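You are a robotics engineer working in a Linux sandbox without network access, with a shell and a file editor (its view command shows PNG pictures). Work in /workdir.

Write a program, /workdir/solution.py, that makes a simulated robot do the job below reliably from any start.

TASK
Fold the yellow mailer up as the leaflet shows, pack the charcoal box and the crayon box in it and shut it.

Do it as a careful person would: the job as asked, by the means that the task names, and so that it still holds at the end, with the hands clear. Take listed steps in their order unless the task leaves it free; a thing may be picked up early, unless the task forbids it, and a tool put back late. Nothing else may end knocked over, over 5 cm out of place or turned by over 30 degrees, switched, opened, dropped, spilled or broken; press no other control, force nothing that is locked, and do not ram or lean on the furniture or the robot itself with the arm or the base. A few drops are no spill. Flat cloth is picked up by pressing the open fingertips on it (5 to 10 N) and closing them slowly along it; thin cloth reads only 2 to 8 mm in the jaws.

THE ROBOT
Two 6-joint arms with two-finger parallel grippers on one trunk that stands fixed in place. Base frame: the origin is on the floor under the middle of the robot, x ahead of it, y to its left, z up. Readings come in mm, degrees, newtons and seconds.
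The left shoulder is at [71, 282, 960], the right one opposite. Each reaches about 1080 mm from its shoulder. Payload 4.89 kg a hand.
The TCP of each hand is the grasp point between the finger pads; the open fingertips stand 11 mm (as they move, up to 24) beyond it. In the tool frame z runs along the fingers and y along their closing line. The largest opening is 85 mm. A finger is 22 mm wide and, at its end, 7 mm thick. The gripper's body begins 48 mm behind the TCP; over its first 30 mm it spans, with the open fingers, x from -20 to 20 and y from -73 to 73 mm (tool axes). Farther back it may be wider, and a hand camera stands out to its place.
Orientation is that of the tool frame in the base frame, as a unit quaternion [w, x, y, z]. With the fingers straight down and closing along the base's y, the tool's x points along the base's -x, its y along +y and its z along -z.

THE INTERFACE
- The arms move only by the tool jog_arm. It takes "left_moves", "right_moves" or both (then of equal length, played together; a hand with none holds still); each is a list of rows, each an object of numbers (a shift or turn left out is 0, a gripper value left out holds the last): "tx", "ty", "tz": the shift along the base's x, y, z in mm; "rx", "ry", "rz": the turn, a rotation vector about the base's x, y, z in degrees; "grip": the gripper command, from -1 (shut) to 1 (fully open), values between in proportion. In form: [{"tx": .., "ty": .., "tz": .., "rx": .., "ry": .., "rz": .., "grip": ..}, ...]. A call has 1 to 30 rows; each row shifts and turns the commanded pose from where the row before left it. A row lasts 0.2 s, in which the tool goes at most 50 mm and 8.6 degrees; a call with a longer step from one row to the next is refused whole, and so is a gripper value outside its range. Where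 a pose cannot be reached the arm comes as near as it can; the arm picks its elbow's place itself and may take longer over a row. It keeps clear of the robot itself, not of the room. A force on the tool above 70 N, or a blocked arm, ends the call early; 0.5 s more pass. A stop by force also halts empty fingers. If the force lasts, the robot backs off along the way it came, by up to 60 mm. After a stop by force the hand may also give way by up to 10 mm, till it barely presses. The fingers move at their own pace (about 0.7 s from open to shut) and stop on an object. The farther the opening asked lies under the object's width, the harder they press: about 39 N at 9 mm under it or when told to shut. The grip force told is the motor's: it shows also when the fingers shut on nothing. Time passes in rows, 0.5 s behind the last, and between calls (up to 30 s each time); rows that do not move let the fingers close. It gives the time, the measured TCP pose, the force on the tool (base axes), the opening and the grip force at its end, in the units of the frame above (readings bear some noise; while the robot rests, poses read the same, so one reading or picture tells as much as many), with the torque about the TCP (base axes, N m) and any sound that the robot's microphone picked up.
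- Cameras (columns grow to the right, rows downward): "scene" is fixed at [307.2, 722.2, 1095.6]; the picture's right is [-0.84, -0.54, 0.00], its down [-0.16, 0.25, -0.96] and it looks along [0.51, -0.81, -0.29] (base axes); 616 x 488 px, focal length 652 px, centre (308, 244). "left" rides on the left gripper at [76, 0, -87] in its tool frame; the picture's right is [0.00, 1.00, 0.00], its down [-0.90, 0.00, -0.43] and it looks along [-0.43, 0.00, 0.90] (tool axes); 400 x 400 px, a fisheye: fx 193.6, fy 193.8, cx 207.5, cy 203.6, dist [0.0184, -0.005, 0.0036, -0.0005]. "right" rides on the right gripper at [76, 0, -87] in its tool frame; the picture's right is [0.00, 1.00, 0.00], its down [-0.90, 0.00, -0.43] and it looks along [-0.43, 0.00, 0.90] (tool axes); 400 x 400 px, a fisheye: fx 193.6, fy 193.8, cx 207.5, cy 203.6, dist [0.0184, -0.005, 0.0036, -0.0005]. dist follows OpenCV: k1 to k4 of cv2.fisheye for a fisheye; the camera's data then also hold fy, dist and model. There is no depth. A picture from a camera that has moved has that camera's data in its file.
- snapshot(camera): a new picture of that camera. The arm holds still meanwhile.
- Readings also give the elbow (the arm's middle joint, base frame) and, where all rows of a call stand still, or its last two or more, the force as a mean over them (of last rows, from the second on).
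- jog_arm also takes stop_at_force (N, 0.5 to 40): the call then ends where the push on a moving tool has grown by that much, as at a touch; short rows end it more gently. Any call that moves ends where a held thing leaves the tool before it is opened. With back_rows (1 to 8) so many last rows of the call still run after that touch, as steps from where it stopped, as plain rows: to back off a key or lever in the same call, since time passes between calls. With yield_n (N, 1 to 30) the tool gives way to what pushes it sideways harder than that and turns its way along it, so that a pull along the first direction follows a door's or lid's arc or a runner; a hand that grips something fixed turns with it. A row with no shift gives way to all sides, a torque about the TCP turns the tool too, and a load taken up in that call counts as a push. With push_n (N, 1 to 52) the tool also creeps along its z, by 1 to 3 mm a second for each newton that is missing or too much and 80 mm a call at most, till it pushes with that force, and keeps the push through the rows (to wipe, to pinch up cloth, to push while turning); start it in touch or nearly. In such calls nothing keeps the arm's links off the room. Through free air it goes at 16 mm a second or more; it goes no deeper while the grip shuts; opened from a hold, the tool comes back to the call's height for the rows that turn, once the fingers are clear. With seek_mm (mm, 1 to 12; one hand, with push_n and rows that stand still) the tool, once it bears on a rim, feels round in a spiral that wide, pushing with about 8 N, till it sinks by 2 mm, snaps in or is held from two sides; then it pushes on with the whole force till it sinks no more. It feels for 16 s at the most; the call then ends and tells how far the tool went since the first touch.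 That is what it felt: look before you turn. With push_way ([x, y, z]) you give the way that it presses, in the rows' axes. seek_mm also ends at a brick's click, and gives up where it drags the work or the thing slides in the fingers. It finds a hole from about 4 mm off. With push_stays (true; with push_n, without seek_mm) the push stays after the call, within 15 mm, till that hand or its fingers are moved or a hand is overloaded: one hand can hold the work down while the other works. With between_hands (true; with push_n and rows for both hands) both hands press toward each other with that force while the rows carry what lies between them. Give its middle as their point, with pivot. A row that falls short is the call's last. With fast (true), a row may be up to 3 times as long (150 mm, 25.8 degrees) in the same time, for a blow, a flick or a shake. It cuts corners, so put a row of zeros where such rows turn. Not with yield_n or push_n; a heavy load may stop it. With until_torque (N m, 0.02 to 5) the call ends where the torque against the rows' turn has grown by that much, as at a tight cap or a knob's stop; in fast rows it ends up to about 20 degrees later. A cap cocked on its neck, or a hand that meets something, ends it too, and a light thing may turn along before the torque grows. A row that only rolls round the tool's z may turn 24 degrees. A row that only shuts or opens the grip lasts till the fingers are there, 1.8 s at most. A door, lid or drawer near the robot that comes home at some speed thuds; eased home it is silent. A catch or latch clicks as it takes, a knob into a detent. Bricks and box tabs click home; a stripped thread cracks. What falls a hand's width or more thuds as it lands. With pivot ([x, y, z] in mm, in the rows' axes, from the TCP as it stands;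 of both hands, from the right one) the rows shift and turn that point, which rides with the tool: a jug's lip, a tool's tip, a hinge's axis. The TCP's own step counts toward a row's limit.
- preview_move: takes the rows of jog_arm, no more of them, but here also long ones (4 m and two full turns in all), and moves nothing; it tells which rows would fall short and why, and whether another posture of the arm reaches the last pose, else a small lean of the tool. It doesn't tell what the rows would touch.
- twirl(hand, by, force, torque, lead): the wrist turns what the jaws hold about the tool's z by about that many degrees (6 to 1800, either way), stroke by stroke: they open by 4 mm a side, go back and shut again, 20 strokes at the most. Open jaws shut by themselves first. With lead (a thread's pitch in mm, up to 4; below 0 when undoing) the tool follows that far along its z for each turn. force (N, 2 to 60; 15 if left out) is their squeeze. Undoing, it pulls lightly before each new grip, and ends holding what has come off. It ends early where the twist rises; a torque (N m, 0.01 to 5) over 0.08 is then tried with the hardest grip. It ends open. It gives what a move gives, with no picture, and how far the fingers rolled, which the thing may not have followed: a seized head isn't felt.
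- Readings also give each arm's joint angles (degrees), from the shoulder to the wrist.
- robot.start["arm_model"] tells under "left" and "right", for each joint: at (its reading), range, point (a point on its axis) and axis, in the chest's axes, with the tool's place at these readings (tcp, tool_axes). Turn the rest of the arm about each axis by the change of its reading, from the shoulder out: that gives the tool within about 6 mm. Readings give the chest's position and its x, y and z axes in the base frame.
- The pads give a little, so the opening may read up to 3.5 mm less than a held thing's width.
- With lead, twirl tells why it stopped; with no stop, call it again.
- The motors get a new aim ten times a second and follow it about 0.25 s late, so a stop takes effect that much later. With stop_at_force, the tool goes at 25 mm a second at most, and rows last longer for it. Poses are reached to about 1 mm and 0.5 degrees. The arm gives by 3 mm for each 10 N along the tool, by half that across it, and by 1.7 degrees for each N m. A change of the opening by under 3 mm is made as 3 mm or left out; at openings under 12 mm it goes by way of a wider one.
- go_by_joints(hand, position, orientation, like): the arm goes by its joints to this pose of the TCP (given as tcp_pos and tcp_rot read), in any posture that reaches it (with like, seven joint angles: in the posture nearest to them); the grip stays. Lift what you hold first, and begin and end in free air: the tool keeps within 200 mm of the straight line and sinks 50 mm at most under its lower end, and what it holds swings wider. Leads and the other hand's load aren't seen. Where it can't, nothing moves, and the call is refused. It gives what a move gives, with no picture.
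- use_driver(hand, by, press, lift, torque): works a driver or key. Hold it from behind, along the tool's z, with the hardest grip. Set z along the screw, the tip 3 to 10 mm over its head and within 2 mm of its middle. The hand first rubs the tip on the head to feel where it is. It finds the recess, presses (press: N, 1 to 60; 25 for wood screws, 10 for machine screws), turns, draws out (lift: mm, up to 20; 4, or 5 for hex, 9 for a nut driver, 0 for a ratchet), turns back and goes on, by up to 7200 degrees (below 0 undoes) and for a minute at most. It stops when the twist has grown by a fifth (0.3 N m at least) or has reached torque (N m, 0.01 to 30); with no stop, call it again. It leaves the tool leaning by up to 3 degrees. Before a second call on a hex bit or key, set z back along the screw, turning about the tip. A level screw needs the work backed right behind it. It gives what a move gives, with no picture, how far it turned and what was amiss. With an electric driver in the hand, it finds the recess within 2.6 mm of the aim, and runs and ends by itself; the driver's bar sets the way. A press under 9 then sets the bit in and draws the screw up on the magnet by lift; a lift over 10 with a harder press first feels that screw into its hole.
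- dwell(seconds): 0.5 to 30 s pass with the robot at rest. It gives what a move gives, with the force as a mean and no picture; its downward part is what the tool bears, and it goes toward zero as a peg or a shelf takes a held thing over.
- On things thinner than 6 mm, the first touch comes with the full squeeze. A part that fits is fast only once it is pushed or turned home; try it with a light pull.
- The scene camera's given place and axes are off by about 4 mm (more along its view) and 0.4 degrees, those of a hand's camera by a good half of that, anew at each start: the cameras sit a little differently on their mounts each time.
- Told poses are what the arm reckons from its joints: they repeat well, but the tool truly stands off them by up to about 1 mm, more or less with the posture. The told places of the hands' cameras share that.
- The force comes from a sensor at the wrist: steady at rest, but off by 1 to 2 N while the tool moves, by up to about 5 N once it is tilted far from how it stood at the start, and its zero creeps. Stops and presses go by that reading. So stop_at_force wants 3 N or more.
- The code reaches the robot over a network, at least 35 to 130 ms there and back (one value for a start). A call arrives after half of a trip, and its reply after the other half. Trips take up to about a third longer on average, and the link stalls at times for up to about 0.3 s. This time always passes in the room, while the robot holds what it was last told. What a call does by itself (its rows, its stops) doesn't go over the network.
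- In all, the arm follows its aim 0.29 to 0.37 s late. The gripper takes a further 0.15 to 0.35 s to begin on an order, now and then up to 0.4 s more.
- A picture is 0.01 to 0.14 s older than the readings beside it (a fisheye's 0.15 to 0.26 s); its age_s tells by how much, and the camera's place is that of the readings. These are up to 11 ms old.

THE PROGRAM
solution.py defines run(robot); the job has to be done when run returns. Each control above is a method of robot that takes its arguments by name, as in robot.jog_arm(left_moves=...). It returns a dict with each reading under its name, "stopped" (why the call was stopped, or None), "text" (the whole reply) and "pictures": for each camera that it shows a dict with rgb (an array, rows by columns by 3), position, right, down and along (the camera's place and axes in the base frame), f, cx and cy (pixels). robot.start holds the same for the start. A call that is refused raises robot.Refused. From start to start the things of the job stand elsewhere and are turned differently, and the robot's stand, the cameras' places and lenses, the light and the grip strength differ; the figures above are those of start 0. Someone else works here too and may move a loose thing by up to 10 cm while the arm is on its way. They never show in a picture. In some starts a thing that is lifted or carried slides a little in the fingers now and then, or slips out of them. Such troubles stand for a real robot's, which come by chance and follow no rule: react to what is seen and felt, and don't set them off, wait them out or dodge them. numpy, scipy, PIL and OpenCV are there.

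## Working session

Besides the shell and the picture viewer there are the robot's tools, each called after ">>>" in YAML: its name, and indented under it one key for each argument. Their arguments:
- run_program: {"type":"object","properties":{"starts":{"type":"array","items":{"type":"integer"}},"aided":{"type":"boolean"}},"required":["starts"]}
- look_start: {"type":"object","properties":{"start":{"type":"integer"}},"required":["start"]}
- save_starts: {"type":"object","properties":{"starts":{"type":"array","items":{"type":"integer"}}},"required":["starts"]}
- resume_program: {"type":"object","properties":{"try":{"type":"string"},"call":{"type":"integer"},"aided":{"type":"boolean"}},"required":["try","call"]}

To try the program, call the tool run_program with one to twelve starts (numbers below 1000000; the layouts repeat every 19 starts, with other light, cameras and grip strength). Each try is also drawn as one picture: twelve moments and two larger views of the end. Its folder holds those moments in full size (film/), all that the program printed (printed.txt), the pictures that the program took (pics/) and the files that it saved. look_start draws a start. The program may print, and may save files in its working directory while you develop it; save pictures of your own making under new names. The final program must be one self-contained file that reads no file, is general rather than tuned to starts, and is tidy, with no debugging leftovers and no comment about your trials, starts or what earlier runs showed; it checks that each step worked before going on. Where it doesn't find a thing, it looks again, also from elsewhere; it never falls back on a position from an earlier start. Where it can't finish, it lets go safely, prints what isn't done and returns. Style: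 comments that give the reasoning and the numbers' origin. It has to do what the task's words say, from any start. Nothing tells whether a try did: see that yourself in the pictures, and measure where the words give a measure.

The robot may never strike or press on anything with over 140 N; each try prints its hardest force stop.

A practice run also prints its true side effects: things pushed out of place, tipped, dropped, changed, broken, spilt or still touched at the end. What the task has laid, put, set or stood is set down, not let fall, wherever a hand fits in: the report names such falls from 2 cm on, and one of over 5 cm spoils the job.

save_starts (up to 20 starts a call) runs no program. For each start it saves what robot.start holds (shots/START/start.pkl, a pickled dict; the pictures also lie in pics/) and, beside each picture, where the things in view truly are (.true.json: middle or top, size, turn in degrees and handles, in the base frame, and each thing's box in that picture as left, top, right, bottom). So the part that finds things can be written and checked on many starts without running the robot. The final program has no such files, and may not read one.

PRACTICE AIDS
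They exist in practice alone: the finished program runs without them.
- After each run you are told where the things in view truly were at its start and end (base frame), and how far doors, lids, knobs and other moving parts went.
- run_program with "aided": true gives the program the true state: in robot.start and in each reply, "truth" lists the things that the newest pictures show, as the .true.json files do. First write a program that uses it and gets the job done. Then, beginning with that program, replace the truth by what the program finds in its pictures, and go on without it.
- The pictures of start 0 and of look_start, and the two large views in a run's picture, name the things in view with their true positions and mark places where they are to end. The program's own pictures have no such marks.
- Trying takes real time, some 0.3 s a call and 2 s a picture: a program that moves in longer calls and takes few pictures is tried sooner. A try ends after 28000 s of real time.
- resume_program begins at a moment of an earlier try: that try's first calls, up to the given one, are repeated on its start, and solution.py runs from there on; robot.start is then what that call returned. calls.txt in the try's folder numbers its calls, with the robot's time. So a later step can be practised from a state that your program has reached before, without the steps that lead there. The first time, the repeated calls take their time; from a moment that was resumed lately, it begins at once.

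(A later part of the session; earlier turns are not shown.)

```bash
cd /workdir && ls && wc -l src/*.py && cat mk.py && cat src/a_base.py src/b_see.py
```

```text
__pycache__
dev
mk.py
mk.sh
pics
runs
shots
solution.py
src
src_v1
src_v2
start0
v
  109 src/a_base.py
  321 src/b_see.py
  159 src/c_arms.py
  795 src/d_job.py
 1384 total
#!/usr/bin/env python3
"""mk.py final | dev [stop_at] | resume TRY STEP [stop_at]   (steps by number; SPLIT="fn fn" logs each station)"""
import sys,glob,pickle,os
src=''.join(open(f).read() for f in sorted(glob.glob('/workdir/src/*.py')))
a=sys.argv[1:]
if a[0]!='final':
    resume=''
    if a[0]=='resume':
        t,_,st=a[1].partition('.'); d=glob.glob(f'/workdir/runs/{int(t):03d}_start{st or "*"}')[0]; m=pickle.load(open(glob.glob(d+'/**/marks.pkl',recursive=True)[0],'rb'))[int(a[2])]
        resume=m.hex(); print(d.split('/')[-1],'call',pickle.loads(m)['n']); a=a[2:]
    src+=open('/workdir/dev/hook.py').read()+f'SPLIT={os.environ.get("SPLIT","").split()!r}\nRESUME={resume!r}\nSTOP_AT={(int(a[1]) if len(a)>1 else None)!r}\n'
compile(src,'solution.py','exec'); open('/workdir/solution.py','w').write(src)
from contextlib import suppress
from functools import partial

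import cv2
import numpy as np
from scipy.spatial.transform import Rotation

TABLE = 740.0                      # height of the table top in the base frame
X, Y, Z = np.eye(3)
LEFT, RIGHT = -1, 1                # a side of the mailer, and the hand that works on it
FRONT, BACK = -1, 1
HAND = {LEFT: 'left', RIGHT: 'right'}
END = {FRONT: 'front', BACK: 'back'}


class Failed(Exception):
    """The job can't go on."""


class Setback(Failed):
    """Something went wrong that another try may mend."""


class Slipped(Setback):
    """What the fingers were to hold has left them."""


class Blocked(Setback):
    """A hand ran into something, or could not get where it was sent."""


# ---------------------------------------------------------------- geometry

def sin(degrees):
    return np.sin(np.radians(degrees))


def cos(degrees):
    return np.cos(np.radians(degrees))


def ray(degrees):
    return np.array([cos(degrees), sin(degrees)])


def wrap(degrees, period=360):
    return (degrees + period / 2) % period - period / 2


def unit(v):
    return np.asarray(v, float) / np.linalg.norm(v)


def rot(axis, degrees):
    x, y, z = unit(axis)
    k = np.array([[0, -z, y], [z, 0, -x], [-y, x, 0]])
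    return np.eye(3) + sin(degrees) * k + (1 - cos(degrees)) * k @ k


def turn_of(R):
    """The rotation vector of R, in degrees."""
    return np.degrees(Rotation.from_matrix(R).as_rotvec())


def turned(vector):
    """The rotation matrix of a rotation vector in degrees."""
    return Rotation.from_rotvec(np.radians(vector)).as_matrix()


class Frame:
    """Axes of a thing on the table. For the mailer: u along its length to the right,
    v from the front wall toward the lid, h up from the table; the origin under the base's middle."""

    def __init__(self, x, y, yaw):
        self.origin, self.yaw, self.R = np.array([x, y, TABLE]), yaw, rot(Z, yaw)
        self.U, self.V = self.R[:, 0], self.R[:, 1]

    def way(self, u, v, h):
        return self.R @ np.array([u, v, h], float)

    def at(self, u, v, h):
        return self.origin + self.way(u, v, h)

    def local(self, point):
        return (point - self.origin) @ self.R

    def tool(self, fingers, camera):
        """Tool axes with the fingers along one way and the camera toward another."""
        return tool_axes(self.way(*fingers), self.way(*camera))


def tool_axes(fingers, camera):
    z = unit(fingers)
    x = unit(camera - z * (camera @ z))
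    return np.stack([x, np.cross(z, x), z], 1)


DOWN = tool_axes(-Z, -X)


def tip_reach(width):
    """How far the fingertips stand beyond the TCP: they swing on 57 mm links, 11 open, 24 shut."""
    return np.sqrt(57 ** 2 - (width / 2 - 5) ** 2) - 32.4


def place(point, R, width, spot=(0, 0, 0)):
    """The pose (TCP, axes, opening) that puts a spot of the hand on a point.
    The spot is given in tool axes from the middle between the fingertips."""
    return point - R @ (np.array(spot, float) + [0, 0, tip_reach(width)]), R, width


# ---------------------------------------------------------------- shapes

def ring(corners, step=7):
    """A flat polygon as points about a step apart, counter-clockwise."""
    c = np.array(corners, float)
    if cv2.contourArea(c.astype(np.float32), True) < 0:
        c = c[::-1]
    points = np.concatenate([np.linspace(a, b, int(np.linalg.norm(b - a) / step) + 1, endpoint=False)
                             for a, b in zip(c, np.roll(c, -1, 0))])
    return np.c_[points, np.zeros(len(points))]


def mirrored(half, axis):
    """A whole outline from its half on the positive side of u (axis 0) or v (axis 1)."""
    return half + [(-u, v) if axis == 0 else (u, -v) for u, v in half[::-1]]


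def blank():
    """The panels of the flat blank, measured from pictures: name -> (the panel it hangs on,
    a point of the crease, the way from the crease over the panel, outline). Parents come first."""
    panels = {
        'base': (None, (0, 0), (1, 0), mirrored([(90.8, -54), (90.8, 54)], 0)),
        'front wall': ('base', (0, -54), (0, -1),
                       mirrored([(87.5, -54), (87.5, -114.6), (10, -114.6), (7, -107.5), (1, -104.6)], 0)),
        'back wall': ('base', (0, 54), (0, 1), mirrored([(87.5, 54), (87.5, 114), (79.8, 115)], 0)),
        'lid': ('back wall', (0, 115), (0, 1), mirrored([(79.8, 115), (79.8, 219.7)], 0)),
        'tuck flap': ('lid', (0, 219.7), (0, 1), mirrored([(74.6, 219.7), (74.6, 257), (69.5, 269.7), (57, 275)], 0)),
    }
    for s, side in HAND.items():
        def add(name, parent, crease, outline):
            panels[f'{side} {name}'] = (parent, (s * crease, 0), (s, 0), [(s * u, v) for u, v in outline])
        for e, end in END.items():
            add(f'{end} ear', f'{end} wall', 87.5,
                [(u, e * v) for u, v in ((87.5, 57), (137.7, 57), (137.7, 96.3), (112.5, 111.3), (87.5, 112))])
        add('outer wall', 'base', 90.8, mirrored([(90.8, 55.3), (151.8, 55.3)], 1))
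        add('wall top', f'{side} outer wall', 151.8, mirrored([(151.8, 53), (158.5, 51.5)], 1))
        add('inner wall', f'{side} wall top', 158.5,
            mirrored([(158.5, 51.5), (218.5, 48.3), (218.5, 38), (221, 36), (221, 19), (218.5, 17)], 1))
        add('lid wing', 'lid', 79.8,
            [(79.8, 117.5), (101.5, 124.8), (116.8, 141), (131.1, 160.5), (131.1, 195), (79.8, 213.3)])
    return {name: (parent, np.array([*point, 0.0]), np.cross([*way, 0], Z), ring(outline))
            for name, (parent, point, way, outline) in panels.items()}


PANELS = blank()
CARD = 3.0                         # thickness; the creases lie in its middle


def frame_of(state):
    return Frame(state['x'], state['y'], state['yaw'])


def mailer_faces(state, eye):
    """Of each panel the outline of the face that is turned to the eye.
    state holds x, y, yaw and the angle of each crease."""
    F = frame_of(state)
    placed, faces = {None: (F.R, F.at(0, 0, CARD / 2))}, {}
    for name, (parent, point, axis, outline) in PANELS.items():
        R, p = placed[parent]
        if state.get(name):
            fold = rot(axis, state[name])
            R, p = R @ fold, p + R @ (point - fold @ point)
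        placed[name] = R, p
        facing = np.sign((eye - p) @ R[:, 2])
        faces[name] = outline @ R.T + p + facing * CARD / 2 * R[:, 2]
    return faces


BOXES = {'crayon box': (85, 48, 17), 'charcoal box': (125, 40, 17)}


def box_shape(name):
    """A function like mailer_faces for a box: its top and four sides. state holds x, y, yaw and h."""
    a, b, c = np.array(BOXES[name]) / (2, 2, 1)
    rings = [ring(mirrored([(a, -b), (a, b)], 0)) + [0, 0, c]]
    for s in (-1, 1):
        rings.append(ring(mirrored([(a, 0), (a, c)], 0))[:, [0, 2, 1]] + [0, s * b, 0])
        rings.append(ring(mirrored([(b, 0), (b, c)], 0))[:, [2, 0, 1]] + [s * a, 0, 0])

    def faces(state, eye):
        F = frame_of(state)
        return {i: points @ F.R.T + F.at(0, 0, state['h']) for i, points in enumerate(rings)}
    return faces


SHAPES = {'mailer': mailer_faces, **{name: box_shape(name) for name in BOXES}}


# ---------------------------------------------------------------- seeing

def sample(image, pixels):
    pixels = pixels.astype(np.float32)
    return cv2.remap(image.astype(np.float32, copy=False), pixels[..., 0], pixels[..., 1], cv2.INTER_LINEAR)


def hand_parts(width):
    """Blocks (x, y, z ranges in tool axes) that hold what a hand's own camera sees of it, and the rest."""
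    w, tip = width / 2, tip_reach(width)
    fingers = [part for s in (-1, 1) for part in (
        ((-13, 13), (s * (w - 2), s * (w + 16)), (tip - 42, tip + 2)),
        ((-21, 21), (s * w / 3, s * (45 + w * .7)), (-70, tip - 36)))]
    return fingers + [((-30, 30), (-40, 40), (-75, -46))], [
        ((-55, 42), (-66, 66), (-125, -45)), ((40, 102), (-25, 25), (-125, -75)), ((-62, 62), (-62, 62), (-260, -125))]


class View:
    """A picture of a hand's fisheye camera, sorted into what looks like each thing."""

    def __init__(self, shot, hand, poses):
        self.shot, self.hand = shot, hand
        self.eye = np.array(shot['position'], float)
        self.axes = np.array([shot['right'], shot['down'], shot['along']], float)
        self.size = shot['rgb'].shape[:2]
        self.centre = np.array([shot['cx'], shot['cy']]) - .5      # told from the first pixel's corner
        self.free = self.not_hidden(poses)

        # Ratios of the colours don't change with shade. Wood and greys have the same yellowness,
        # the card about 0.7 more and the crayon box's red 0.6 less, under any colour cast.
        r, g, b = np.log(cv2.GaussianBlur(shot['rgb'].astype(np.float32), (0, 0), .6) + 8).transpose(2, 0, 1)
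        lit = self.free & (g > np.log(45))
        yellow, warm = 2 * g - r - b, r - b
        plain = np.percentile(yellow[lit], 20)
        yellow -= np.median(yellow[lit & (yellow < plain + .2)])
        # The print of both boxes is black and white, which lacks the wood's warmth.
        bare = lit & (abs(yellow) < .2)
        usual = np.percentile(warm[bare], 75)
        bare = (bare & (warm > usual / 2)).astype(np.float32)

        def of_wood(image, far_off):       # taken from round about, since glare pales the wood in places
            return (cv2.blur(image * bare, (81, 81)) + .02 * far_off) / (cv2.blur(bare, (81, 81)) + .02)
        grey = np.clip((1 - warm / np.maximum(of_wood(warm, usual), .2)) / .8, 0, 1)
        self.light = g - of_wood(g, np.median(g[lit]))
        self.red = np.clip(-yellow / .55, 0, 1)
        self.wood = (abs(yellow) < .2) & (grey < .5)
        # Card that faces the light may be overexposed, down to a quarter of its yellowness. Its edge
        # then lies at half of what it has there.
        brightest, yellowest = (cv2.dilate(image, np.ones((7, 7), np.uint8)) for image in (g, yellow))
        card = np.maximum(np.interp(brightest, np.log((200, 240)), (.66, .2)), np.minimum(yellowest, .66))
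        # Where red meets white, the blur makes a thin line of the wood's colour.
        crayon = cv2.morphologyEx(np.maximum(grey, self.red), cv2.MORPH_CLOSE, np.ones((5, 5), np.uint8))
        self.looks = {'mailer': np.clip(yellow / card, 0, 1).astype(np.float32), 'charcoal box': grey, 'crayon box': crayon}

    def signs(self, thing):
        """What each pixel says for (above 0) or against its being part of a thing, and its being the ground beside it."""
        alike, red = np.where(self.looks[thing] > .5, 1, -1), self.red > .4
        if thing == 'mailer':
            return alike, np.where(self.wood, 1, -1)
        # Both boxes have grey print, so the red (on two thirds of the crayon box) tells them apart.
        alike = np.where(red, 2, -1) if thing == 'crayon box' else np.where(red, -3, alike)
        # They may lie on card. What else is bright may be glare; what is dark is the floor beyond the table.
        return alike, np.where(self.wood | (self.looks['mailer'] > .5), 1, np.clip(6 * self.light, -3, 0))

    def not_hidden(self, poses):
        """The pixels inside the lens's circle that no hand covers."""
        free = np.zeros(self.size, np.uint8)
        cv2.circle(free, (round(self.shot['cx']), round(self.shot['cy'])), round(1.08 * self.shot['f']), 1, -1)
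        for hand, (p, R, width) in poses.items():
            fingers, body = hand_parts(width)
            for part in fingers + (body if hand != self.hand else []):
                points = np.stack(np.meshgrid(*(np.linspace(*span, 3) for span in part)), -1).reshape(-1, 3) @ R.T + p
                ahead = (points - self.eye) @ self.axes[2] > 0
                if ahead.any():
                    cv2.fillConvexPoly(free, cv2.convexHull(self.project(points[ahead]).astype(np.int32)), 0)
        return free > 0

    def project(self, points, state={}):
        """Pixels of points. state may hold how far this camera truly sits off its told place."""
        mount = np.array([state.get((self.hand, i), 0.0) for i in range(6)])
        q = ((points - self.eye) @ self.axes.T - mount[:3]) @ turned(mount[3:])
        off = np.hypot(q[..., 0], q[..., 1]) + 1e-9
        t = np.arctan2(off, q[..., 2])
        t = t * (1 + sum(k * t ** (2 * i + 2) for i, k in enumerate(self.shot['dist'])))
        return q[..., :2] * (t / off)[..., None] * (self.shot['f'], self.shot['fy']) + self.centre

    def outlines(self, thing, state):
        faces = SHAPES[thing](state, self.eye)
        pixels = self.project(np.concatenate(list(faces.values())), state)
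        return dict(zip(faces, np.split(pixels, np.cumsum([len(f) for f in faces.values()])[:-1])))

    def covered(self, outlines):
        mask = np.zeros(self.size, np.uint8)
        for points in outlines.values():
            cv2.fillPoly(mask, [np.round(points * 16).astype(np.int32)], 1, shift=4)
        return mask

    def overlap(self, thing, state):
        """Pixels of the shape that look like the thing, less those that don't."""
        return (2 * self.looks[thing][(self.covered(self.outlines(thing, state)) > 0) & self.free] - 1).sum()

    def edges(self, thing, state, reach):
        """Where the shape's silhouette should be seen: the points' numbers, their outward normals, and
        how many pixels farther out the picture's edge lies (NaN where there is none within reach)."""
        outlines = self.outlines(thing, state)
        normals = []
        for points in outlines.values():
            along = (np.roll(points, -1, 0) - np.roll(points, 1, 0))
            side = np.sign(cv2.contourArea(points.astype(np.float32), True))
            normals.append(side * along[:, ::-1] * (1, -1) / (np.linalg.norm(along, axis=1, keepdims=True) + 1e-9))
        points, normals = np.concatenate(list(outlines.values())), np.concatenate(normals)
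        mask, steps = self.covered(outlines).astype(np.float32), np.arange(-reach, reach + .1, .5)

        def across(image, offsets):
            return sample(image, points[:, None] + normals[:, None] * np.array(offsets)[:, None])
        seen = np.flatnonzero((across(mask, (2, 3.5)).max(1) < .2) & (across(mask, (-1.5, -3)).min(1) > .8)
                              & (across(self.free, (-3, 0, 3)).min(1) > .99))
        profile = across(self.looks[thing], steps)[seen] - .5
        inner, outer = profile[:, :-1], profile[:, 1:]
        where = np.where((inner > 0) & (outer <= 0), steps[:-1] + .5 * inner / np.maximum(inner - outer, 1e-6), np.inf)
        gap = np.take_along_axis(where, abs(where).argmin(1)[:, None], 1)[:, 0]
        return seen, normals[seen], np.where(np.isfinite(gap), gap, np.nan)


def climb(views, thing, state, keys, steps, cost=0):
    """Change keys of a thing's state by ever smaller steps (mm or degrees) while its overlap grows.
    A change must win cost pixels a picture for each square of it."""
    first = state

    def score(trial):
        change = sum((trial[key] - first[key]) ** 2 for key in keys)
        return sum(view.overlap(thing, trial) - cost * change for view in views)
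    best = score(state)
    for step in steps if keys else ():
        for _ in range(8):
            trials = [{**state, key: state[key] + change} for key in keys for change in (-step, step)]
            scores = [score(trial) for trial in trials]
            if max(scores) <= best:
                break
            best, state = max(scores), trials[int(np.argmax(scores))]
    return best, state


def fit(views, thing, state, spread):
    """Lay the shape's silhouette on the pictures' edges. spread tells for each free key how far it may
    be off. Gives the new state and the share of the silhouette that fits."""
    keys, state = list(spread), dict(state)
    first = np.array([state.get(key, 0.0) for key in keys], float)
    values, prior = first.copy(), np.diag([spread[key] ** -2.0 for key in keys])
    for reach in (9, 7, 5, 4, 3, 3):
        state.update(zip(keys, values))
        normal, pull, gaps = prior.copy(), prior @ (first - values), []
        for view in views:
            seen, normals, gap = view.edges(thing, state, reach)

            def pixels(trial):
                return np.concatenate(list(view.outlines(thing, trial).values()))[seen]
            here = pixels(state)
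            slope = np.stack([((pixels({**state, key: state[key] + .1}) - here) * normals).sum(1) / .1 for key in keys], 1)
            # Far edges are likelier something else's. Neighbouring points err alike, so each counts half.
            weight = np.nan_to_num(.5 / (1 + (gap / (reach / 3)) ** 2))
            normal += slope.T @ (slope * weight[:, None])
            pull += slope.T @ (weight * np.nan_to_num(gap))
            gaps.append(gap)
        values += np.linalg.solve(normal, pull)
    state.update(zip(keys, values))
    gaps = np.concatenate(gaps)
    return state, np.mean(abs(gaps) < 1.5) if len(gaps) >= 20 else 0.0


def measure(views, state, guesses):
    """The half-folded mailer's state, from the guess at its creases that looks most like the pictures.
    Its place is fitted first, or the creases would bend to make up for a shift; and they are held to
    their guess by 30 pixels at 10 degrees, since some hardly show. The first guess is the likely one,
    so another must be better by 60 pixels a picture."""
    shift = {'x': 4, 'y': 4, 'yaw': 2}
    placed = [fit(views, 'mailer', {**state, **guess}, shift)[0] for guess in guesses]
    tried = [climb(views, 'mailer', start, list(guesses[0]), (12, 4), .3) for start in placed]
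    state = tried[np.argmax([score - 60 * len(views) * (i > 0) for i, (score, _) in enumerate(tried)])][1]
    return fit(views, 'mailer', state, {**shift, **{name: 8 if name in guesses[0] else 4 for name in PANELS if name in state}})


def relocate(views, state, guesses):
    """Where the half-folded mailer has got to, from pictures of the whole table."""
    tried = [climb(views, 'mailer', {**state, **guess}, ('x', 'y', 'yaw'), (32, 12, 4, 2)) for guess in guesses]
    return max(tried, key=lambda result: result[0])[1]


def search(views, thing, state):
    """Slide a flat thing's outline, turned every way, over a plan of the table. The best place is filled
    with its looks and has bare ground all round. Gives its score (1 for bare wood, 3 at best) and state there."""
    cell, half = 4, 72 if thing == 'mailer' else 24
    xs, ys = np.arange(400, 1100, cell), np.arange(-700, 700, cell)
    top = CARD if thing == 'mailer' else state['h'] + BOXES[thing][2]
    plan = np.stack([*np.meshgrid(xs, ys), np.full((len(ys), len(xs)), TABLE + top)], -1)
    layers, count = 0, .1
    for view in views:             # the nearer camera counts for much more
        pixels = view.project(plan, state)
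        free = sample(view.free, pixels) * (700 / np.linalg.norm(plan - view.eye, axis=2)) ** 4
        layers += free * np.array([sample(image, pixels) for image in (*view.signs(thing), view.light)])
        count += free
    inside, around, light = layers / count

    def mean(layer, part):
        return cv2.filter2D(layer, -1, part / part.sum(), borderType=cv2.BORDER_CONSTANT)
    best, grid = -np.inf, cell * (np.dstack(np.indices((2 * half + 1,) * 2)[::-1]) - half)
    for yaw in range(0, 360, 6):
        shape = np.zeros(grid.shape[:2], np.uint8)
        for points in SHAPES[thing]({'x': 0, 'y': 0, 'h': 0, 'yaw': yaw}, Z * 9999).values():
            cv2.fillPoly(shape, [np.round(points[:, :2] / cell + half).astype(np.int32)], 1)
        rim = cv2.dilate(shape, np.ones((13, 13), np.uint8)) - cv2.dilate(shape, np.ones((5, 5), np.uint8))
        score = 2 * mean(inside, shape)
        if thing in BOXES:
            # Floor, glare and leaflet are grey too, but lack the white band along a third of a box's top,
            # which is half as bright again as the wood and the rest of the top.
            band = shape * (grid @ ray(yaw + 90) > BOXES[thing][1] / 6)
            score *= np.clip((mean(light, band) - np.maximum(mean(light, shape - band), 0)) / np.log(1.5), 0, 1)
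        score += mean(around, rim)
        row, column = np.unravel_index(score.argmax(), score.shape)
        if score.max() > best:
            best, state = score.max(), {**state, 'x': xs[column], 'y': ys[row], 'yaw': yaw}
    return best, state


def locate(views, thing, state):
    """A flat thing's place on the table, or None if it is not clearly seen.
    A camera that sits farther along its view than told shows it larger, so that is fitted too."""
    score, state = search(views, thing, state)
    _, state = climb(views, thing, state, ('x', 'y', 'yaw'), (4, 2))
    state, share = fit(views, thing, state, {'x': 10, 'y': 10, 'yaw': 6, **{(view.hand, 2): 4 for view in views}})
    return state if score > 1.7 and share > .4 else None
```

```bash
cd /workdir && cat src/c_arms.py
```

```text
# ---------------------------------------------------------------- moving

def blend(a, b, f):
    return a[0] + (b[0] - a[0]) * f, turned(turn_of(b[1] @ a[1].T) * f) @ a[1], a[2] + (b[2] - a[2]) * f


def swing(a, b):
    """Poses from a to b that never roll the camera through the far side, where the last joint ends."""
    def lean_and_roll(R):
        axis = np.cross(-Z, R[:, 2])
        lean = axis / max(np.linalg.norm(axis), 1e-9) * np.degrees(np.arctan2(np.linalg.norm(axis), -R[2, 2]))
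        return np.append(lean, turn_of(turned(-lean) @ R @ DOWN.T)[2])
    first, last = lean_and_roll(a[1]), lean_and_roll(b[1])
    poses = []
    for f in np.linspace(0, 1, int(np.linalg.norm(last - first) / 7.5) + 2)[1:]:
        k = first + (last - first) * f
        poses.append((a[0] + (b[0] - a[0]) * f, turned(k[:3]) @ rot(Z, k[3]) @ DOWN, a[2] + (b[2] - a[2]) * f))
    return poses


class Arms:
    """Takes the hands through poses (TCP, tool axes, opening) and keeps track of what they were told."""

    STIFFNESS = 2.4                # N per mm that a hand is sent into something fixed

    def __init__(self, robot):
        self.robot, self.reading = robot, robot.start
        self.aim = {s: self.pose(s) for s in HAND}
        self.pressing = {}         # hand -> the force with which it holds the mailer down
        self.carrying = None       # the hand that has a box
        self.clicks = 0

    def pose(self, s):
        r, hand = self.reading, HAND[s]
        R = Rotation.from_quat(np.roll(r[hand + '_tcp_rot'], -1)).as_matrix()
        return np.array(r[hand + '_tcp_pos'], float), R, min(85, r[hand + '_width'])

    def force(self, s):
        return np.array(self.reading[HAND[s] + '_ft_force'], float)

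    def width(self, s):
        return self.reading[HAND[s] + '_width']

    def holds(self, s):
        """Whether the fingers squeeze something; their force shows also when they are shut on nothing."""
        return self.width(s) > 1.5 and self.reading[HAND[s] + '_finger_force'] > 1.5

    def adopt(self, *hands):
        """Take the measured poses as the commanded ones."""
        for s in hands:
            self.aim[s] = (*self.pose(s)[:2], self.aim[s][2])

    def jog(self, steps, **options):
        """One call of jog_arm; each step holds a pose for every hand that moves. Tells why it stopped."""
        rows = {HAND[s] + '_moves': [] for s in steps[0]}
        for step in steps:
            for s, (p, R, width) in step.items():
                change = np.round([*(p - self.aim[s][0]), *turn_of(R @ self.aim[s][1].T)], 4)
                row = dict(zip(('tx', 'ty', 'tz', 'rx', 'ry', 'rz'), map(float, change)))
                if abs(width - self.aim[s][2]) > 1e-6:
                    row['grip'] = float(np.clip(width / 42.5 - 1, -1, 1))
                rows[HAND[s] + '_moves'].append(row)
                self.aim[s] = p, R, width
        try:
            self.reading = self.robot.jog_arm(**rows, **options)
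        except self.robot.Refused as refusal:
            self.aim = {s: self.pose(s) for s in HAND}
            raise Blocked(refusal) from None
        self.clicks += str(self.reading.get('heard')).count('click')
        return self.reading['stopped']

    def go(self, paths, speed=40, turn=8, rest=0, touch=None):
        """Take each hand along its path (all of one length), at most speed mm and turn degrees a row,
        then stand still for rest rows. With touch (N), end at such a push and tell whether one came."""
        here, steps = {s: self.aim[s] for s in paths}, []
        for poses in zip(*paths.values()):
            there = dict(zip(paths, poses))
            rows = max(max(np.linalg.norm(there[s][0] - here[s][0]) / speed, abs(there[s][2] - here[s][2]) / 20,
                           np.linalg.norm(turn_of(there[s][1] @ here[s][1].T)) / turn, 1) for s in paths)
            for f in np.linspace(0, 1, int(np.ceil(rows - 1e-6)) + 1)[1:]:
                steps.append({s: blend(here[s], there[s], f) for s in paths})
            here = there
        steps += [here] * rest
        while steps:
            part, steps = steps[:30], steps[30:]
            stopped = self.jog(part, **({'stop_at_force': touch} if touch else {}))
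            if not stopped:
                self.keep_up(paths)
                continue
            self.adopt(*HAND)
            if 'left the tool' not in stopped:
                if touch:
                    return True
                raise Blocked(stopped)
            if self.carrying in paths and not self.holds(self.carrying):
                self.carrying = None
                raise Slipped(stopped)
            # Card that slides between the pads also counts as a held thing leaving them. Go on from there.
            for s, force in self.pressing.items():
                if self.force(s)[2] < force / 2:
                    self.bear_down(s, force)
            done = np.argmin([sum(np.linalg.norm(step[s][0] - self.aim[s][0]) for s in paths) for step in part])
            left = part[done + 1:] + steps or [here]
            return self.go({s: [step[s] for step in left] for s in paths}, 48, 8.4, touch=touch)
        if self.carrying in paths and not self.holds(self.carrying):
            self.carrying = None
            raise Slipped('the fingers are empty')
        return False

    def keep_up(self, hands):
        """A hand may lag behind its aim by what its load explains. Beyond that it has fallen short."""
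        for s in hands:
            load = np.linalg.norm(self.force(s))
            short = np.linalg.norm(self.pose(s)[0] - self.aim[s][0]) - load / 2
            if short > 25:
                self.adopt(*hands)
                raise Blocked(f'the {HAND[s]} hand fell {short:.0f} mm short')
            if short > 2.5 and load < 8:
                self.adopt(s)

    def move(self, s, *path, **how):
        return self.go({s: path}, **how)

    def travel(self, s, first, *path, **how):
        """Like move, where the first pose may be turned far from the present one."""
        return self.move(s, *swing(self.aim[s], first), *path, **how)

    def shift(self, s, by, **how):
        p, R, width = self.aim[s]
        return self.move(s, (p + by, R, width), **how)

    def grip(self, s, width, rest=3):
        self.move(s, (*self.aim[s][:2], width), rest=rest)

    def wait(self, seconds):
        self.reading = self.robot.dwell(seconds=seconds)

    def push_along(self, s, path, way, force):
        """One row for each pose of the path, while the hand keeps up a push along way."""
        self.jog([{s: pose} for pose in path], push_n=float(force), push_way=list(map(float, way)))
        self.adopt(s)

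    def bear_down(self, s, force):
        """Press straight down from just above the work, and keep it up while the other hand works."""
        self.jog([{s: self.aim[s]}] * 10, push_n=force, push_way=[0, 0, -1], push_stays=True)
        self.adopt(s)
        self.pressing[s] = force

    def let_up(self, s):
        """End a press. Its aim lies up to 15 mm under the hand."""
        self.pressing.pop(s, None)
        self.jog([{s: (self.aim[s][0] + Z * up, *self.aim[s][1:])} for up in (8, 16, 26, 26)])
        self.adopt(s)

    def view(self, s):
        shot = self.robot.snapshot(camera=HAND[s])['pictures'][HAND[s]]
        return View(shot, s, {hand: self.pose(hand) for hand in HAND})
```

```bash
cd /workdir && sed -n 1,400p src/d_job.py
```

```text
# ---------------------------------------------------------------- the job

# The blank is folded square before the robot, the lid away from it. There the base lies on the table,
# the flat lid ends short of the leaflet, and both hands reach all of it.
BENCH = Frame(645, 0, -90)


def pad_pose(point, out, camera, lean, width=85):
    """The edge of the outer pad's tip on a point, the hand leaning outward and closing along out."""
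    R = tool_axes(-out * sin(lean) - Z * cos(lean), camera)
    return place(point, R, width, (0, np.sign(R[:, 1] @ out) * width / 2, 0))


def scoop_pose(crease, out, camera, r, a, width=85, lean=45):
    """The outer pad's tip against a flap's underside, r from its crease, when it stands at a degrees."""
    across, up = r * ray(a) + CARD / 2 * ray(a - 90)
    return pad_pose(crease + out * across + Z * (CARD / 2 + up), out, camera, lean, width)


def against(point, normal, R, gap=0):
    """The shut fingertips (22 by 13 mm) laid against the card whose middle passes through a point."""
    return place(point + normal * (CARD / 2 + gap + 11 * abs(normal @ R[:, 0]) + 6.5 * abs(normal @ R[:, 1])), R, 0)


def backed(pose, by, up=0):
    """A pose drawn back along the fingers, and raised."""
    return pose[0] - pose[1][:, 2] * by + Z * up, pose[1], pose[2]


def about(pose, point, axis, degrees):
    R = rot(axis, degrees)
    return point + R @ (pose[0] - point), R @ pose[1], pose[2]


def side_point(outer, top, inner, r, off=CARD / 2):
    """(u, h) of a point on a side flap's underside, r along the inner wall, with its creases at these angles."""
    way = outer + top + inner
    return (90.8, 1.5) + 61 * ray(outer) + 6.7 * ray(outer + top) + r * ray(way) + off * ray(way - 90)


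def lid_point(lid, r, flap=0, beyond=0, off=0):
    """(v, h) of a point r along the lid and beyond that along the tuck flap, off the card's middle."""
    return (53.5, 62.5) + r * ray(90 + lid) + beyond * ray(90 + lid + flap) + off * ray(lid + flap)


def side_creases(s):
    return [f'{HAND[s]} {part}' for part in ('outer wall', 'wall top', 'inner wall')]


class Job:
    """One hand holds the mailer down while the other folds. A crease springs back by almost half of
    its fold, less if it is held for some seconds, so each is folded far past where it is to stay."""

    def __init__(self, robot):
        self.arms = Arms(robot)
        self.state = {}            # the mailer's place, its creases' angles and the cameras' true mounts
        self.boxes = {}            # name -> where it was last seen
        self.hand_for = {}         # name -> the hand on that box's side
        self.pinching = None       # the hand that holds the upright lid

    @property
    def M(self):
        return frame_of(self.state)

    def angle(self, crease):
        return self.state.get(crease, 0)

    def mounts(self):
        return {key: value for key, value in self.state.items() if isinstance(key, tuple)}

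    # -------- looking

    def view_from(self, s, pose):
        self.arms.travel(s, pose, rest=2)
        self.arms.adopt(s)
        return self.arms.view(s)

    def survey(self, x=700, y=230):
        """Both cameras high over the table, tipped forward so that the fingers hide little of it."""
        for s in HAND:
            self.arms.travel(s, (np.array([x, -s * y, TABLE + 280]), rot(Y, -10) @ DOWN, 85), rest=2)
        return [self.arms.view(s) for s in HAND]

    def find(self, thing, state, views=None):
        """Search the whole table for the flat blank or a box, from up to three places."""
        for x, y in ((700, 230), (620, 380), (780, 170)):
            found = locate(views or self.survey(x, y), thing, {**state, **self.mounts()})
            if found:
                return found
            views = None
        raise Failed(f'the {thing} is not to be seen')

    def find_all(self):
        views = self.survey()
        self.state = self.find('mailer', {}, views)
        self.boxes = {name: self.find(name, {'h': 0}, views) for name in BOXES}
        self.hand_for = dict(zip(sorted(BOXES, key=lambda name: self.boxes[name]['y']), (RIGHT, LEFT)))

    def calibrate(self):
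        """The cameras sit about 2 mm and 0.2 degrees off their told places. The flat blank, seen from
        several sides and heights, shows by how much. Tells whether it fitted all the pictures."""
        M, views = self.M, []
        for s in HAND:
            for u, v, h, fingers, camera in ((30, 60, 130, (-s * .15, 0, -1), (s, -.2, 0)),
                                             (20, 90, 50, (0, 0, -1), (0, -1, 0)),
                                             (90, 60, 130, (0, 0, -1), (-s, -.3, 0))):
                views.append(self.view_from(s, place(M.at(s * u, v, h), M.tool(fingers, camera), 85)))
            views.append(self.view_from(s, self.perch(s)))
        spread = {(s, i): 2.5 if i < 3 else .3 for s in HAND for i in range(6)}
        state, share = fit(views, 'mailer', self.state, {'x': 10, 'y': 10, 'yaw': 3, **spread})
        if share > .7:
            self.state = state
        return share > .7

    def perch(self, s):
        """Where a hand waits: beside the mailer, clear of the upright lid and the other hand."""
        return place(self.M.at(s * 175, -15, 135), self.M.tool((-s * .4, .1, -.9), (0, -1, 0)), 85)

    def look(self, hands, creases=(), guesses=((),)):
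        """Measure the mailer anew. Each guess gives angles at which the creases just worked may
        stand now, the hoped-for ones first. Gives those creases' angles."""
        guesses = [dict(zip(creases, guess)) for guess in guesses]
        for _ in range(3):
            M, views = self.M, []
            for s in hands:        # from the side for the front and back, from the front for the sides
                aside = place(M.at(s * 235, -5, 125), M.tool((-s * .4, .08, -.9), (-s, -.15, 0)), 85)
                views += [self.view_from(s, aside), self.view_from(s, self.perch(s))]
            state, share = measure(views, self.state, guesses)
            if share > .6:
                self.state = state
                return [state[crease] for crease in creases]
            # It has been moved or pushed away. Find it from high above, then look again from near by.
            self.let_go()
            self.state, hands = relocate(self.survey(), self.state, guesses), HAND
        raise Failed('the mailer does not look as it should')

    # -------- holding and letting go

    def hold(self, s, point, R, width, spot, force, *approach):
        self.arms.travel(s, *approach, place(point + Z * 4, R, width, spot))
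        self.arms.bear_down(s, force)

    def withdraw(self, s):
        """Let go of the mailer and rise out of its walls, along the fingers and then away to the side."""
        arms = self.arms
        if s in arms.pressing:
            arms.let_up(s)
        if s == self.pinching or arms.holds(s):
            arms.grip(s, min(85, arms.width(s) + 30))
        if s == self.pinching:
            arms.move(s, backed(arms.aim[s], 60))
            self.pinching = None
        with suppress(Blocked):    # behind the lid, that may be beyond the arm's reach
            arms.move(s, backed(arms.aim[s], 40, 50))
        arms.shift(s, np.array([-15, -s * 90, 30]))

    def leave(self, s):
        self.withdraw(s)
        self.arms.travel(s, self.perch(s))

    def let_go(self):
        """Free both hands, whatever they were doing. A box is first set down where it came from."""
        arms = self.arms
        for name, s in self.hand_for.items():
            if s == arms.carrying:
                with suppress(Setback):
                    arms.shift(s, Z * 25)
                    self.put_aside(name)
        arms.carrying = None
        for s in HAND:
            if arms.aim[s][0][2] < TABLE + 260:
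                with suppress(Setback):
                    self.withdraw(s)

    def work_with(self, s):
        """Have the other hand press the base down within the walls, leaning away from this one."""
        if s in self.arms.pressing:
            self.leave(s)
            self.look([s])
        if -s not in self.arms.pressing:
            M = self.M
            R = M.tool((s * sin(15), sin(4), -1), (-s, 0, 0))
            way_in = [place(M.at(-s * u, v, h), R, 0) for u, v, h in ((130, -35, 170), (50, -10, 110), (40, -2, 70))]
            self.hold(-s, M.at(-s * 28, -2, CARD), R, 0, (10, 0, 0), 25, *way_in)

    # -------- the boxes

    def draw_clear(self, name):
        """The upright hand reaches 840 mm from its shoulder, and needs 75 mm beside the mailer's walls.
        A box that lies elsewhere is slid toward its siding, under the shut fingertips."""
        arms, s, box = self.arms, self.hand_for[name], self.boxes[name]
        spot = frame_of(box).origin
        room = max(abs(self.M.local(spot)[:2]) - (92, 55)) if self.angle('back wall') else np.inf
        if room < 20:
            raise Failed(f"the {name} has fallen across the mailer's walls")
        if room < 75 or np.hypot(spot[0] - 71, spot[1] + s * 282) > 840:
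            way = unit(self.siding(name) - spot)
            path = [place(spot + way * by + Z * (BOXES[name][2] + 8), tool_axes(-Z - way * .6, -X), 0)
                    for by in np.maximum(range(-60, 101, 10), 0)]
            arms.travel(s, backed(path[0], 130), path[0])
            arms.push_along(s, path, -Z, 8)
            arms.move(s, backed(arms.aim[s], 60, 80))
            box['x'], box['y'], _ = spot + way * 100

    def pick(self, name, along=0):
        """Take a box across its width, so far along from its middle, and lift it just off the table."""
        arms, s, width = self.arms, self.hand_for[name], BOXES[name][1]

        def over(h, opening):
            return place(np.array([box['x'], box['y'], TABLE + h]) + R[:, 0] * along, R, opening)
        # It may be moved while the hand is on its way, so it is measured from just above, if need be from higher up.
        for height in (50, 50, 70, 90, 110):
            self.draw_clear(name)
            box = self.boxes[name]
            R = rot(Z, wrap(box['yaw'], 180)) @ DOWN
            arms.travel(s, over(130, 85))
            seen = locate([self.view_from(s, over(height, 85))], name, {**box, **self.mounts()})
            off = np.hypot(seen['x'] - box['x'], seen['y'] - box['y']) if seen else np.inf
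            if off > 120:          # so far out, this picture shows too little
                arms.shift(s, Z * 150)
                self.boxes[name] = self.find(name, box)
                continue
            self.boxes[name], turn = seen, wrap(seen['yaw'] - box['yaw'], 180)
            if off + abs(turn) < 20:
                break
        else:
            raise Failed(f'the {name} is not where it is seen from above')
        box, R = seen, rot(Z, turn) @ R
        arms.move(s, over(26, width + 26), speed=15)
        if arms.move(s, over(5, width + 26), speed=5, touch=8):
            raise Blocked(f'the fingers came down on the {name}')
        # 4 mm under its width the carton is held with 10 to 20 N, which does it no harm.
        arms.move(s, over(5, width + 6), over(5, width - 4), rest=4)
        arms.carrying = s
        arms.move(s, over(22, width - 4), speed=5, rest=2)     # should it slip, it falls just clear of the fingertips

    def set_down(self, s, spread):
        """Lower what is carried till it bears on something, and open the fingers by spread."""
        arms = self.arms
        arms.shift(s, -Z * 14, speed=2.5, touch=4)
        arms.carrying = None
        arms.grip(s, arms.aim[s][2] + spread, rest=4)

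    def siding(self, name):
        """A box's place outside the circle that the blank sweeps (235 mm) and the hands' room round it."""
        s = self.hand_for[name]
        return np.array([690, -s * max(380, -s * self.M.at(0, 45, 0)[1] + 305), TABLE])

    def put_aside(self, name):
        """Bring the carried box to its siding, as low as it is, so that a slip would do no harm."""
        arms, s = self.arms, self.hand_for[name]
        p, _, width = arms.aim[s]
        spot = self.siding(name)
        low = place(spot + Z * 14, DOWN, width)
        arms.travel(s, (np.append(low[0][:2], p[2]), DOWN, width), low, speed=25, rest=1)
        self.set_down(s, 26)
        self.boxes[name].update(x=spot[0], y=spot[1], yaw=0)
        arms.shift(s, Z * 120)

    def park(self, name):
        self.pick(name)
        self.put_aside(name)

    def parked(self, name):
        box = self.boxes[name] = self.find(name, self.boxes[name], [self.arms.view(self.hand_for[name])])
        return np.linalg.norm(frame_of(box).origin - self.siding(name)) < 30

    # -------- bringing the blank before the robot

    def drag(self, goal):
        """Slide the flat blank toward a goal under the shut fingertips of both hands."""
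        arms, start = self.arms, self.M
        turn = wrap(goal.yaw - start.yaw)

        def on_the_way(f):
            middle = start.at(0, 45, 0) * (1 - f) + goal.at(0, 45, 0) * f
            return Frame(*(middle - rot(Z, start.yaw + turn * f) @ (0, 45, 0))[:2], start.yaw + turn * f)
        # Two spots well inside the card, within reach, and side by side far enough for both hands.
        card = np.zeros((600, 600), np.uint8)
        for _, _, _, outline in PANELS.values():
            cv2.fillPoly(card, [np.round(outline[:, :2] + 300).astype(np.int32)], 1)
        inside = cv2.distanceTransform(cv2.dilate(card, np.ones((3, 3), np.uint8)), cv2.DIST_L2, 5)[::10, ::10] >= 25
        spots = np.array([(u * 10 - 300, v * 10 - 300, CARD) for v, u in np.argwhere(inside)])
        track = np.stack([F.origin + spots @ F.R.T for F in map(on_the_way, (0, .5, 1))])
        reachable = (track[..., 0].min(0) > 600) & (track[..., 0].max(0) < 830)
        if not reachable.any():
            raise Failed('the blank is out of reach')
        spots, x, y = spots[reachable], track[:, reachable, 0], track[:, reachable, 1]
        score = (np.minimum((y[:, :, None] - y[:, None]).min(0), 260) - .15 * abs(x[1, :, None] - x[1])
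                 - .1 * abs(y[1, :, None] + y[1] - 2 * on_the_way(.5).at(0, 45, 0)[1]))
        spot = dict(zip((LEFT, RIGHT), spots[list(np.unravel_index(score.argmax(), score.shape))]))

        def both(*stations):
            return {s: [place(on_the_way(f).at(*spot[s]) + Z * up, rot(Z, turn * (f - .5)) @ DOWN, 0)
                        for f, up in stations] for s in HAND}
        arms.go(both((0, 90), (0, 6)))
        arms.go(both((0, -5)), speed=5, rest=2)        # about 10 N a hand
        arms.go(both(*((f, -5) for f in np.linspace(.1, 1, 10))), speed=12, rest=1)
        arms.go(both((1, 5), (1, 90)))

    def on_bench(self):
        return abs(wrap(BENCH.yaw - self.M.yaw)) < 3 and np.linalg.norm(BENCH.origin - self.M.origin) < 10

    def square_up(self):
        """The card lags behind the fingers, so it is measured and slid again till it lies right."""
        for _ in range(7):
            self.state = self.find('mailer', self.state)
            turn = wrap(BENCH.yaw - self.M.yaw)
            if self.on_bench():
                return
            if abs(turn) < 60:
                self.drag(BENCH)
            else:                  # in strokes of under 60 degrees, with the far edge kept short of the leaflet
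                F = Frame(0, 0, self.M.yaw + turn / (abs(turn) // 60 + 1))
                far = max((outline @ F.R[0]).max() for _, _, _, outline in PANELS.values())
                self.drag(Frame(905 - far, -F.at(0, 45, 0)[1], F.yaw))
        raise Blocked('the blank does not follow the fingers')

    def squared(self):
        self.state = self.find('mailer', self.state, [self.arms.view(s) for s in HAND])
        return self.on_bench() and self.calibrate()

    # -------- the front and back walls

    def lift_edge(self, s, crease, out, length, camera, push):
        """Raise a flap that lies flat. No finger gets under it, but a pad pressed on its cut edge takes
        it along by friction, to 48 degrees. It springs back to about 15."""
        arms = self.arms

        def pad(r, h):
            return pad_pose(crease + out * r + Z * h, out, camera, 5)
        arms.travel(s, pad(length + 6, 110), pad(length + 6, 8), rest=2)
        for more in (1, 1.25, 1.5):
            arms.adopt(s)
            zero = arms.force(s)
            # The edge is only 3 mm high, so the table's true height is felt first.
            arms.move(s, pad(length + 6, -2), speed=4, rest=3)
            floor = -2 + np.clip((arms.force(s) - zero)[2] / arms.STIFFNESS - .3, 0, 3)
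            arms.move(s, pad(length + 6, floor), pad(length - 2, floor), speed=4)
            start = [pad((length - 2) * cos(a), floor + length * sin(a)) for a in (0, 0, 0, 0, 0, 0, 2, 4, 6, 9, 12, 15)]
            arms.push_along(s, start, -out, push * more + zero @ out)
            if (arms.force(s) - zero) @ out > 3:       # the edge is still on the pad
                break
            arms.move(s, pad(length + 8, 35), pad(length + 6, 8), rest=2)
        else:
            raise Slipped('a flap could not be lifted off the table')
        # The arm is softer downward than sideways, so the arc narrows to keep up the push.
        off = arms.aim[s][0] - pad(0, 0)[0]
        r, first = np.hypot(off @ out, off[2]), np.degrees(np.arctan2(off[2], off @ out))
        arms.move(s, *(pad(*(r - (a - first) / 20) * ray(a)) for a in np.linspace(first, 48, 12)), speed=7, rest=2)
        arms.shift(s, out * 20 + Z * 6, rest=1)
        arms.adopt(s)

    def get_under(self, s, crease, out, length, camera, push, height):
        """Bring the outer pad's tip (7 mm thick) low before a flap whose edge is now at that height."""
        if height < 10:
            self.lift_edge(s, crease, out, length, camera, push)
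        else:
            self.arms.travel(s, pad_pose(crease + out * (length + 20) + Z * 130, out, camera, 22))
        self.arms.move(s, scoop_pose(crease, out, camera, length + 20, 24, lean=22),
                       pad_pose(crease + out * (length + 12) + Z * 5.5, out, camera, 45))

    def pinch_wing(self):
        """Take the lid's right wing by its faces, folded up by 50 degrees. Gives the hand's pose."""
        arms, M = self.arms, self.M
        crease = M.at(79.8, 176, 0)
        under = partial(scoop_pose, crease, M.U, -M.V)

        def on_wing(width):        # skewed in the wing's plane, which keeps the wrist from its dead point
            p, R, _ = under(18, 50, 0, 40)
            return about(under(18, 50, width, 40), p + R[:, 2] * tip_reach(0), M.way(-sin(50), 0, cos(50)), 15)
        R = M.tool((sin(35), 0, -cos(35)), (1, 0, 0))
        self.hold(LEFT, M.at(-10, 176, CARD), R, 0, (-10, 0, 0), 30, place(M.at(-10, 176, 130), R, 0))
        self.get_under(RIGHT, crease, M.U, 51.3, -M.V, 10, 51.3 * sin(self.angle('right lid wing')))
        arms.move(RIGHT, under(40, 9), under(38, 20, 70, 40), under(34, 35, 55, 40), under(28, 50, 40, 40),
                  *map(on_wing, (40, 20, 3, 0)), speed=8, rest=4)
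        if arms.width(RIGHT) < 1.5:
            raise Slipped("the lid's wing is not between the pads")
        arms.let_up(LEFT)
        arms.move(LEFT, backed(arms.aim[LEFT], 40, 40))
        return on_wing(0)

    def raise_lid(self, pinch):
        """Swing the lid and the back wall up by the pinched wing, and leave the wing flat again."""
        arms, M = self.arms, self.M
        raised = [about(pinch, M.at(0, 54, 1.5), M.U, a) for a in range(4, 89, 4)]
        arms.move(RIGHT, *raised, speed=10)
        # Bent forward, the wing would catch the side wall later; bent back to -20 degrees it rests flat.
        wing = partial(about, raised[-1], M.at(79.8, 54, 1.5), M.way(0, cos(88), sin(88)))
        arms.move(RIGHT, *map(wing, range(5, 71, 5)), speed=10, rest=5)
        arms.move(RIGHT, wing(50), turn=5)
        arms.grip(RIGHT, 30)
        arms.move(RIGHT, backed(arms.aim[RIGHT], 70))

    def back_wall(self):
        """The back wall has no free edge. It is raised by the lid beyond it, then pushed over from behind."""
        arms, M = self.arms, self.M
        pinch = self.pinch_wing() if self.angle('back wall') < 25 else None
```

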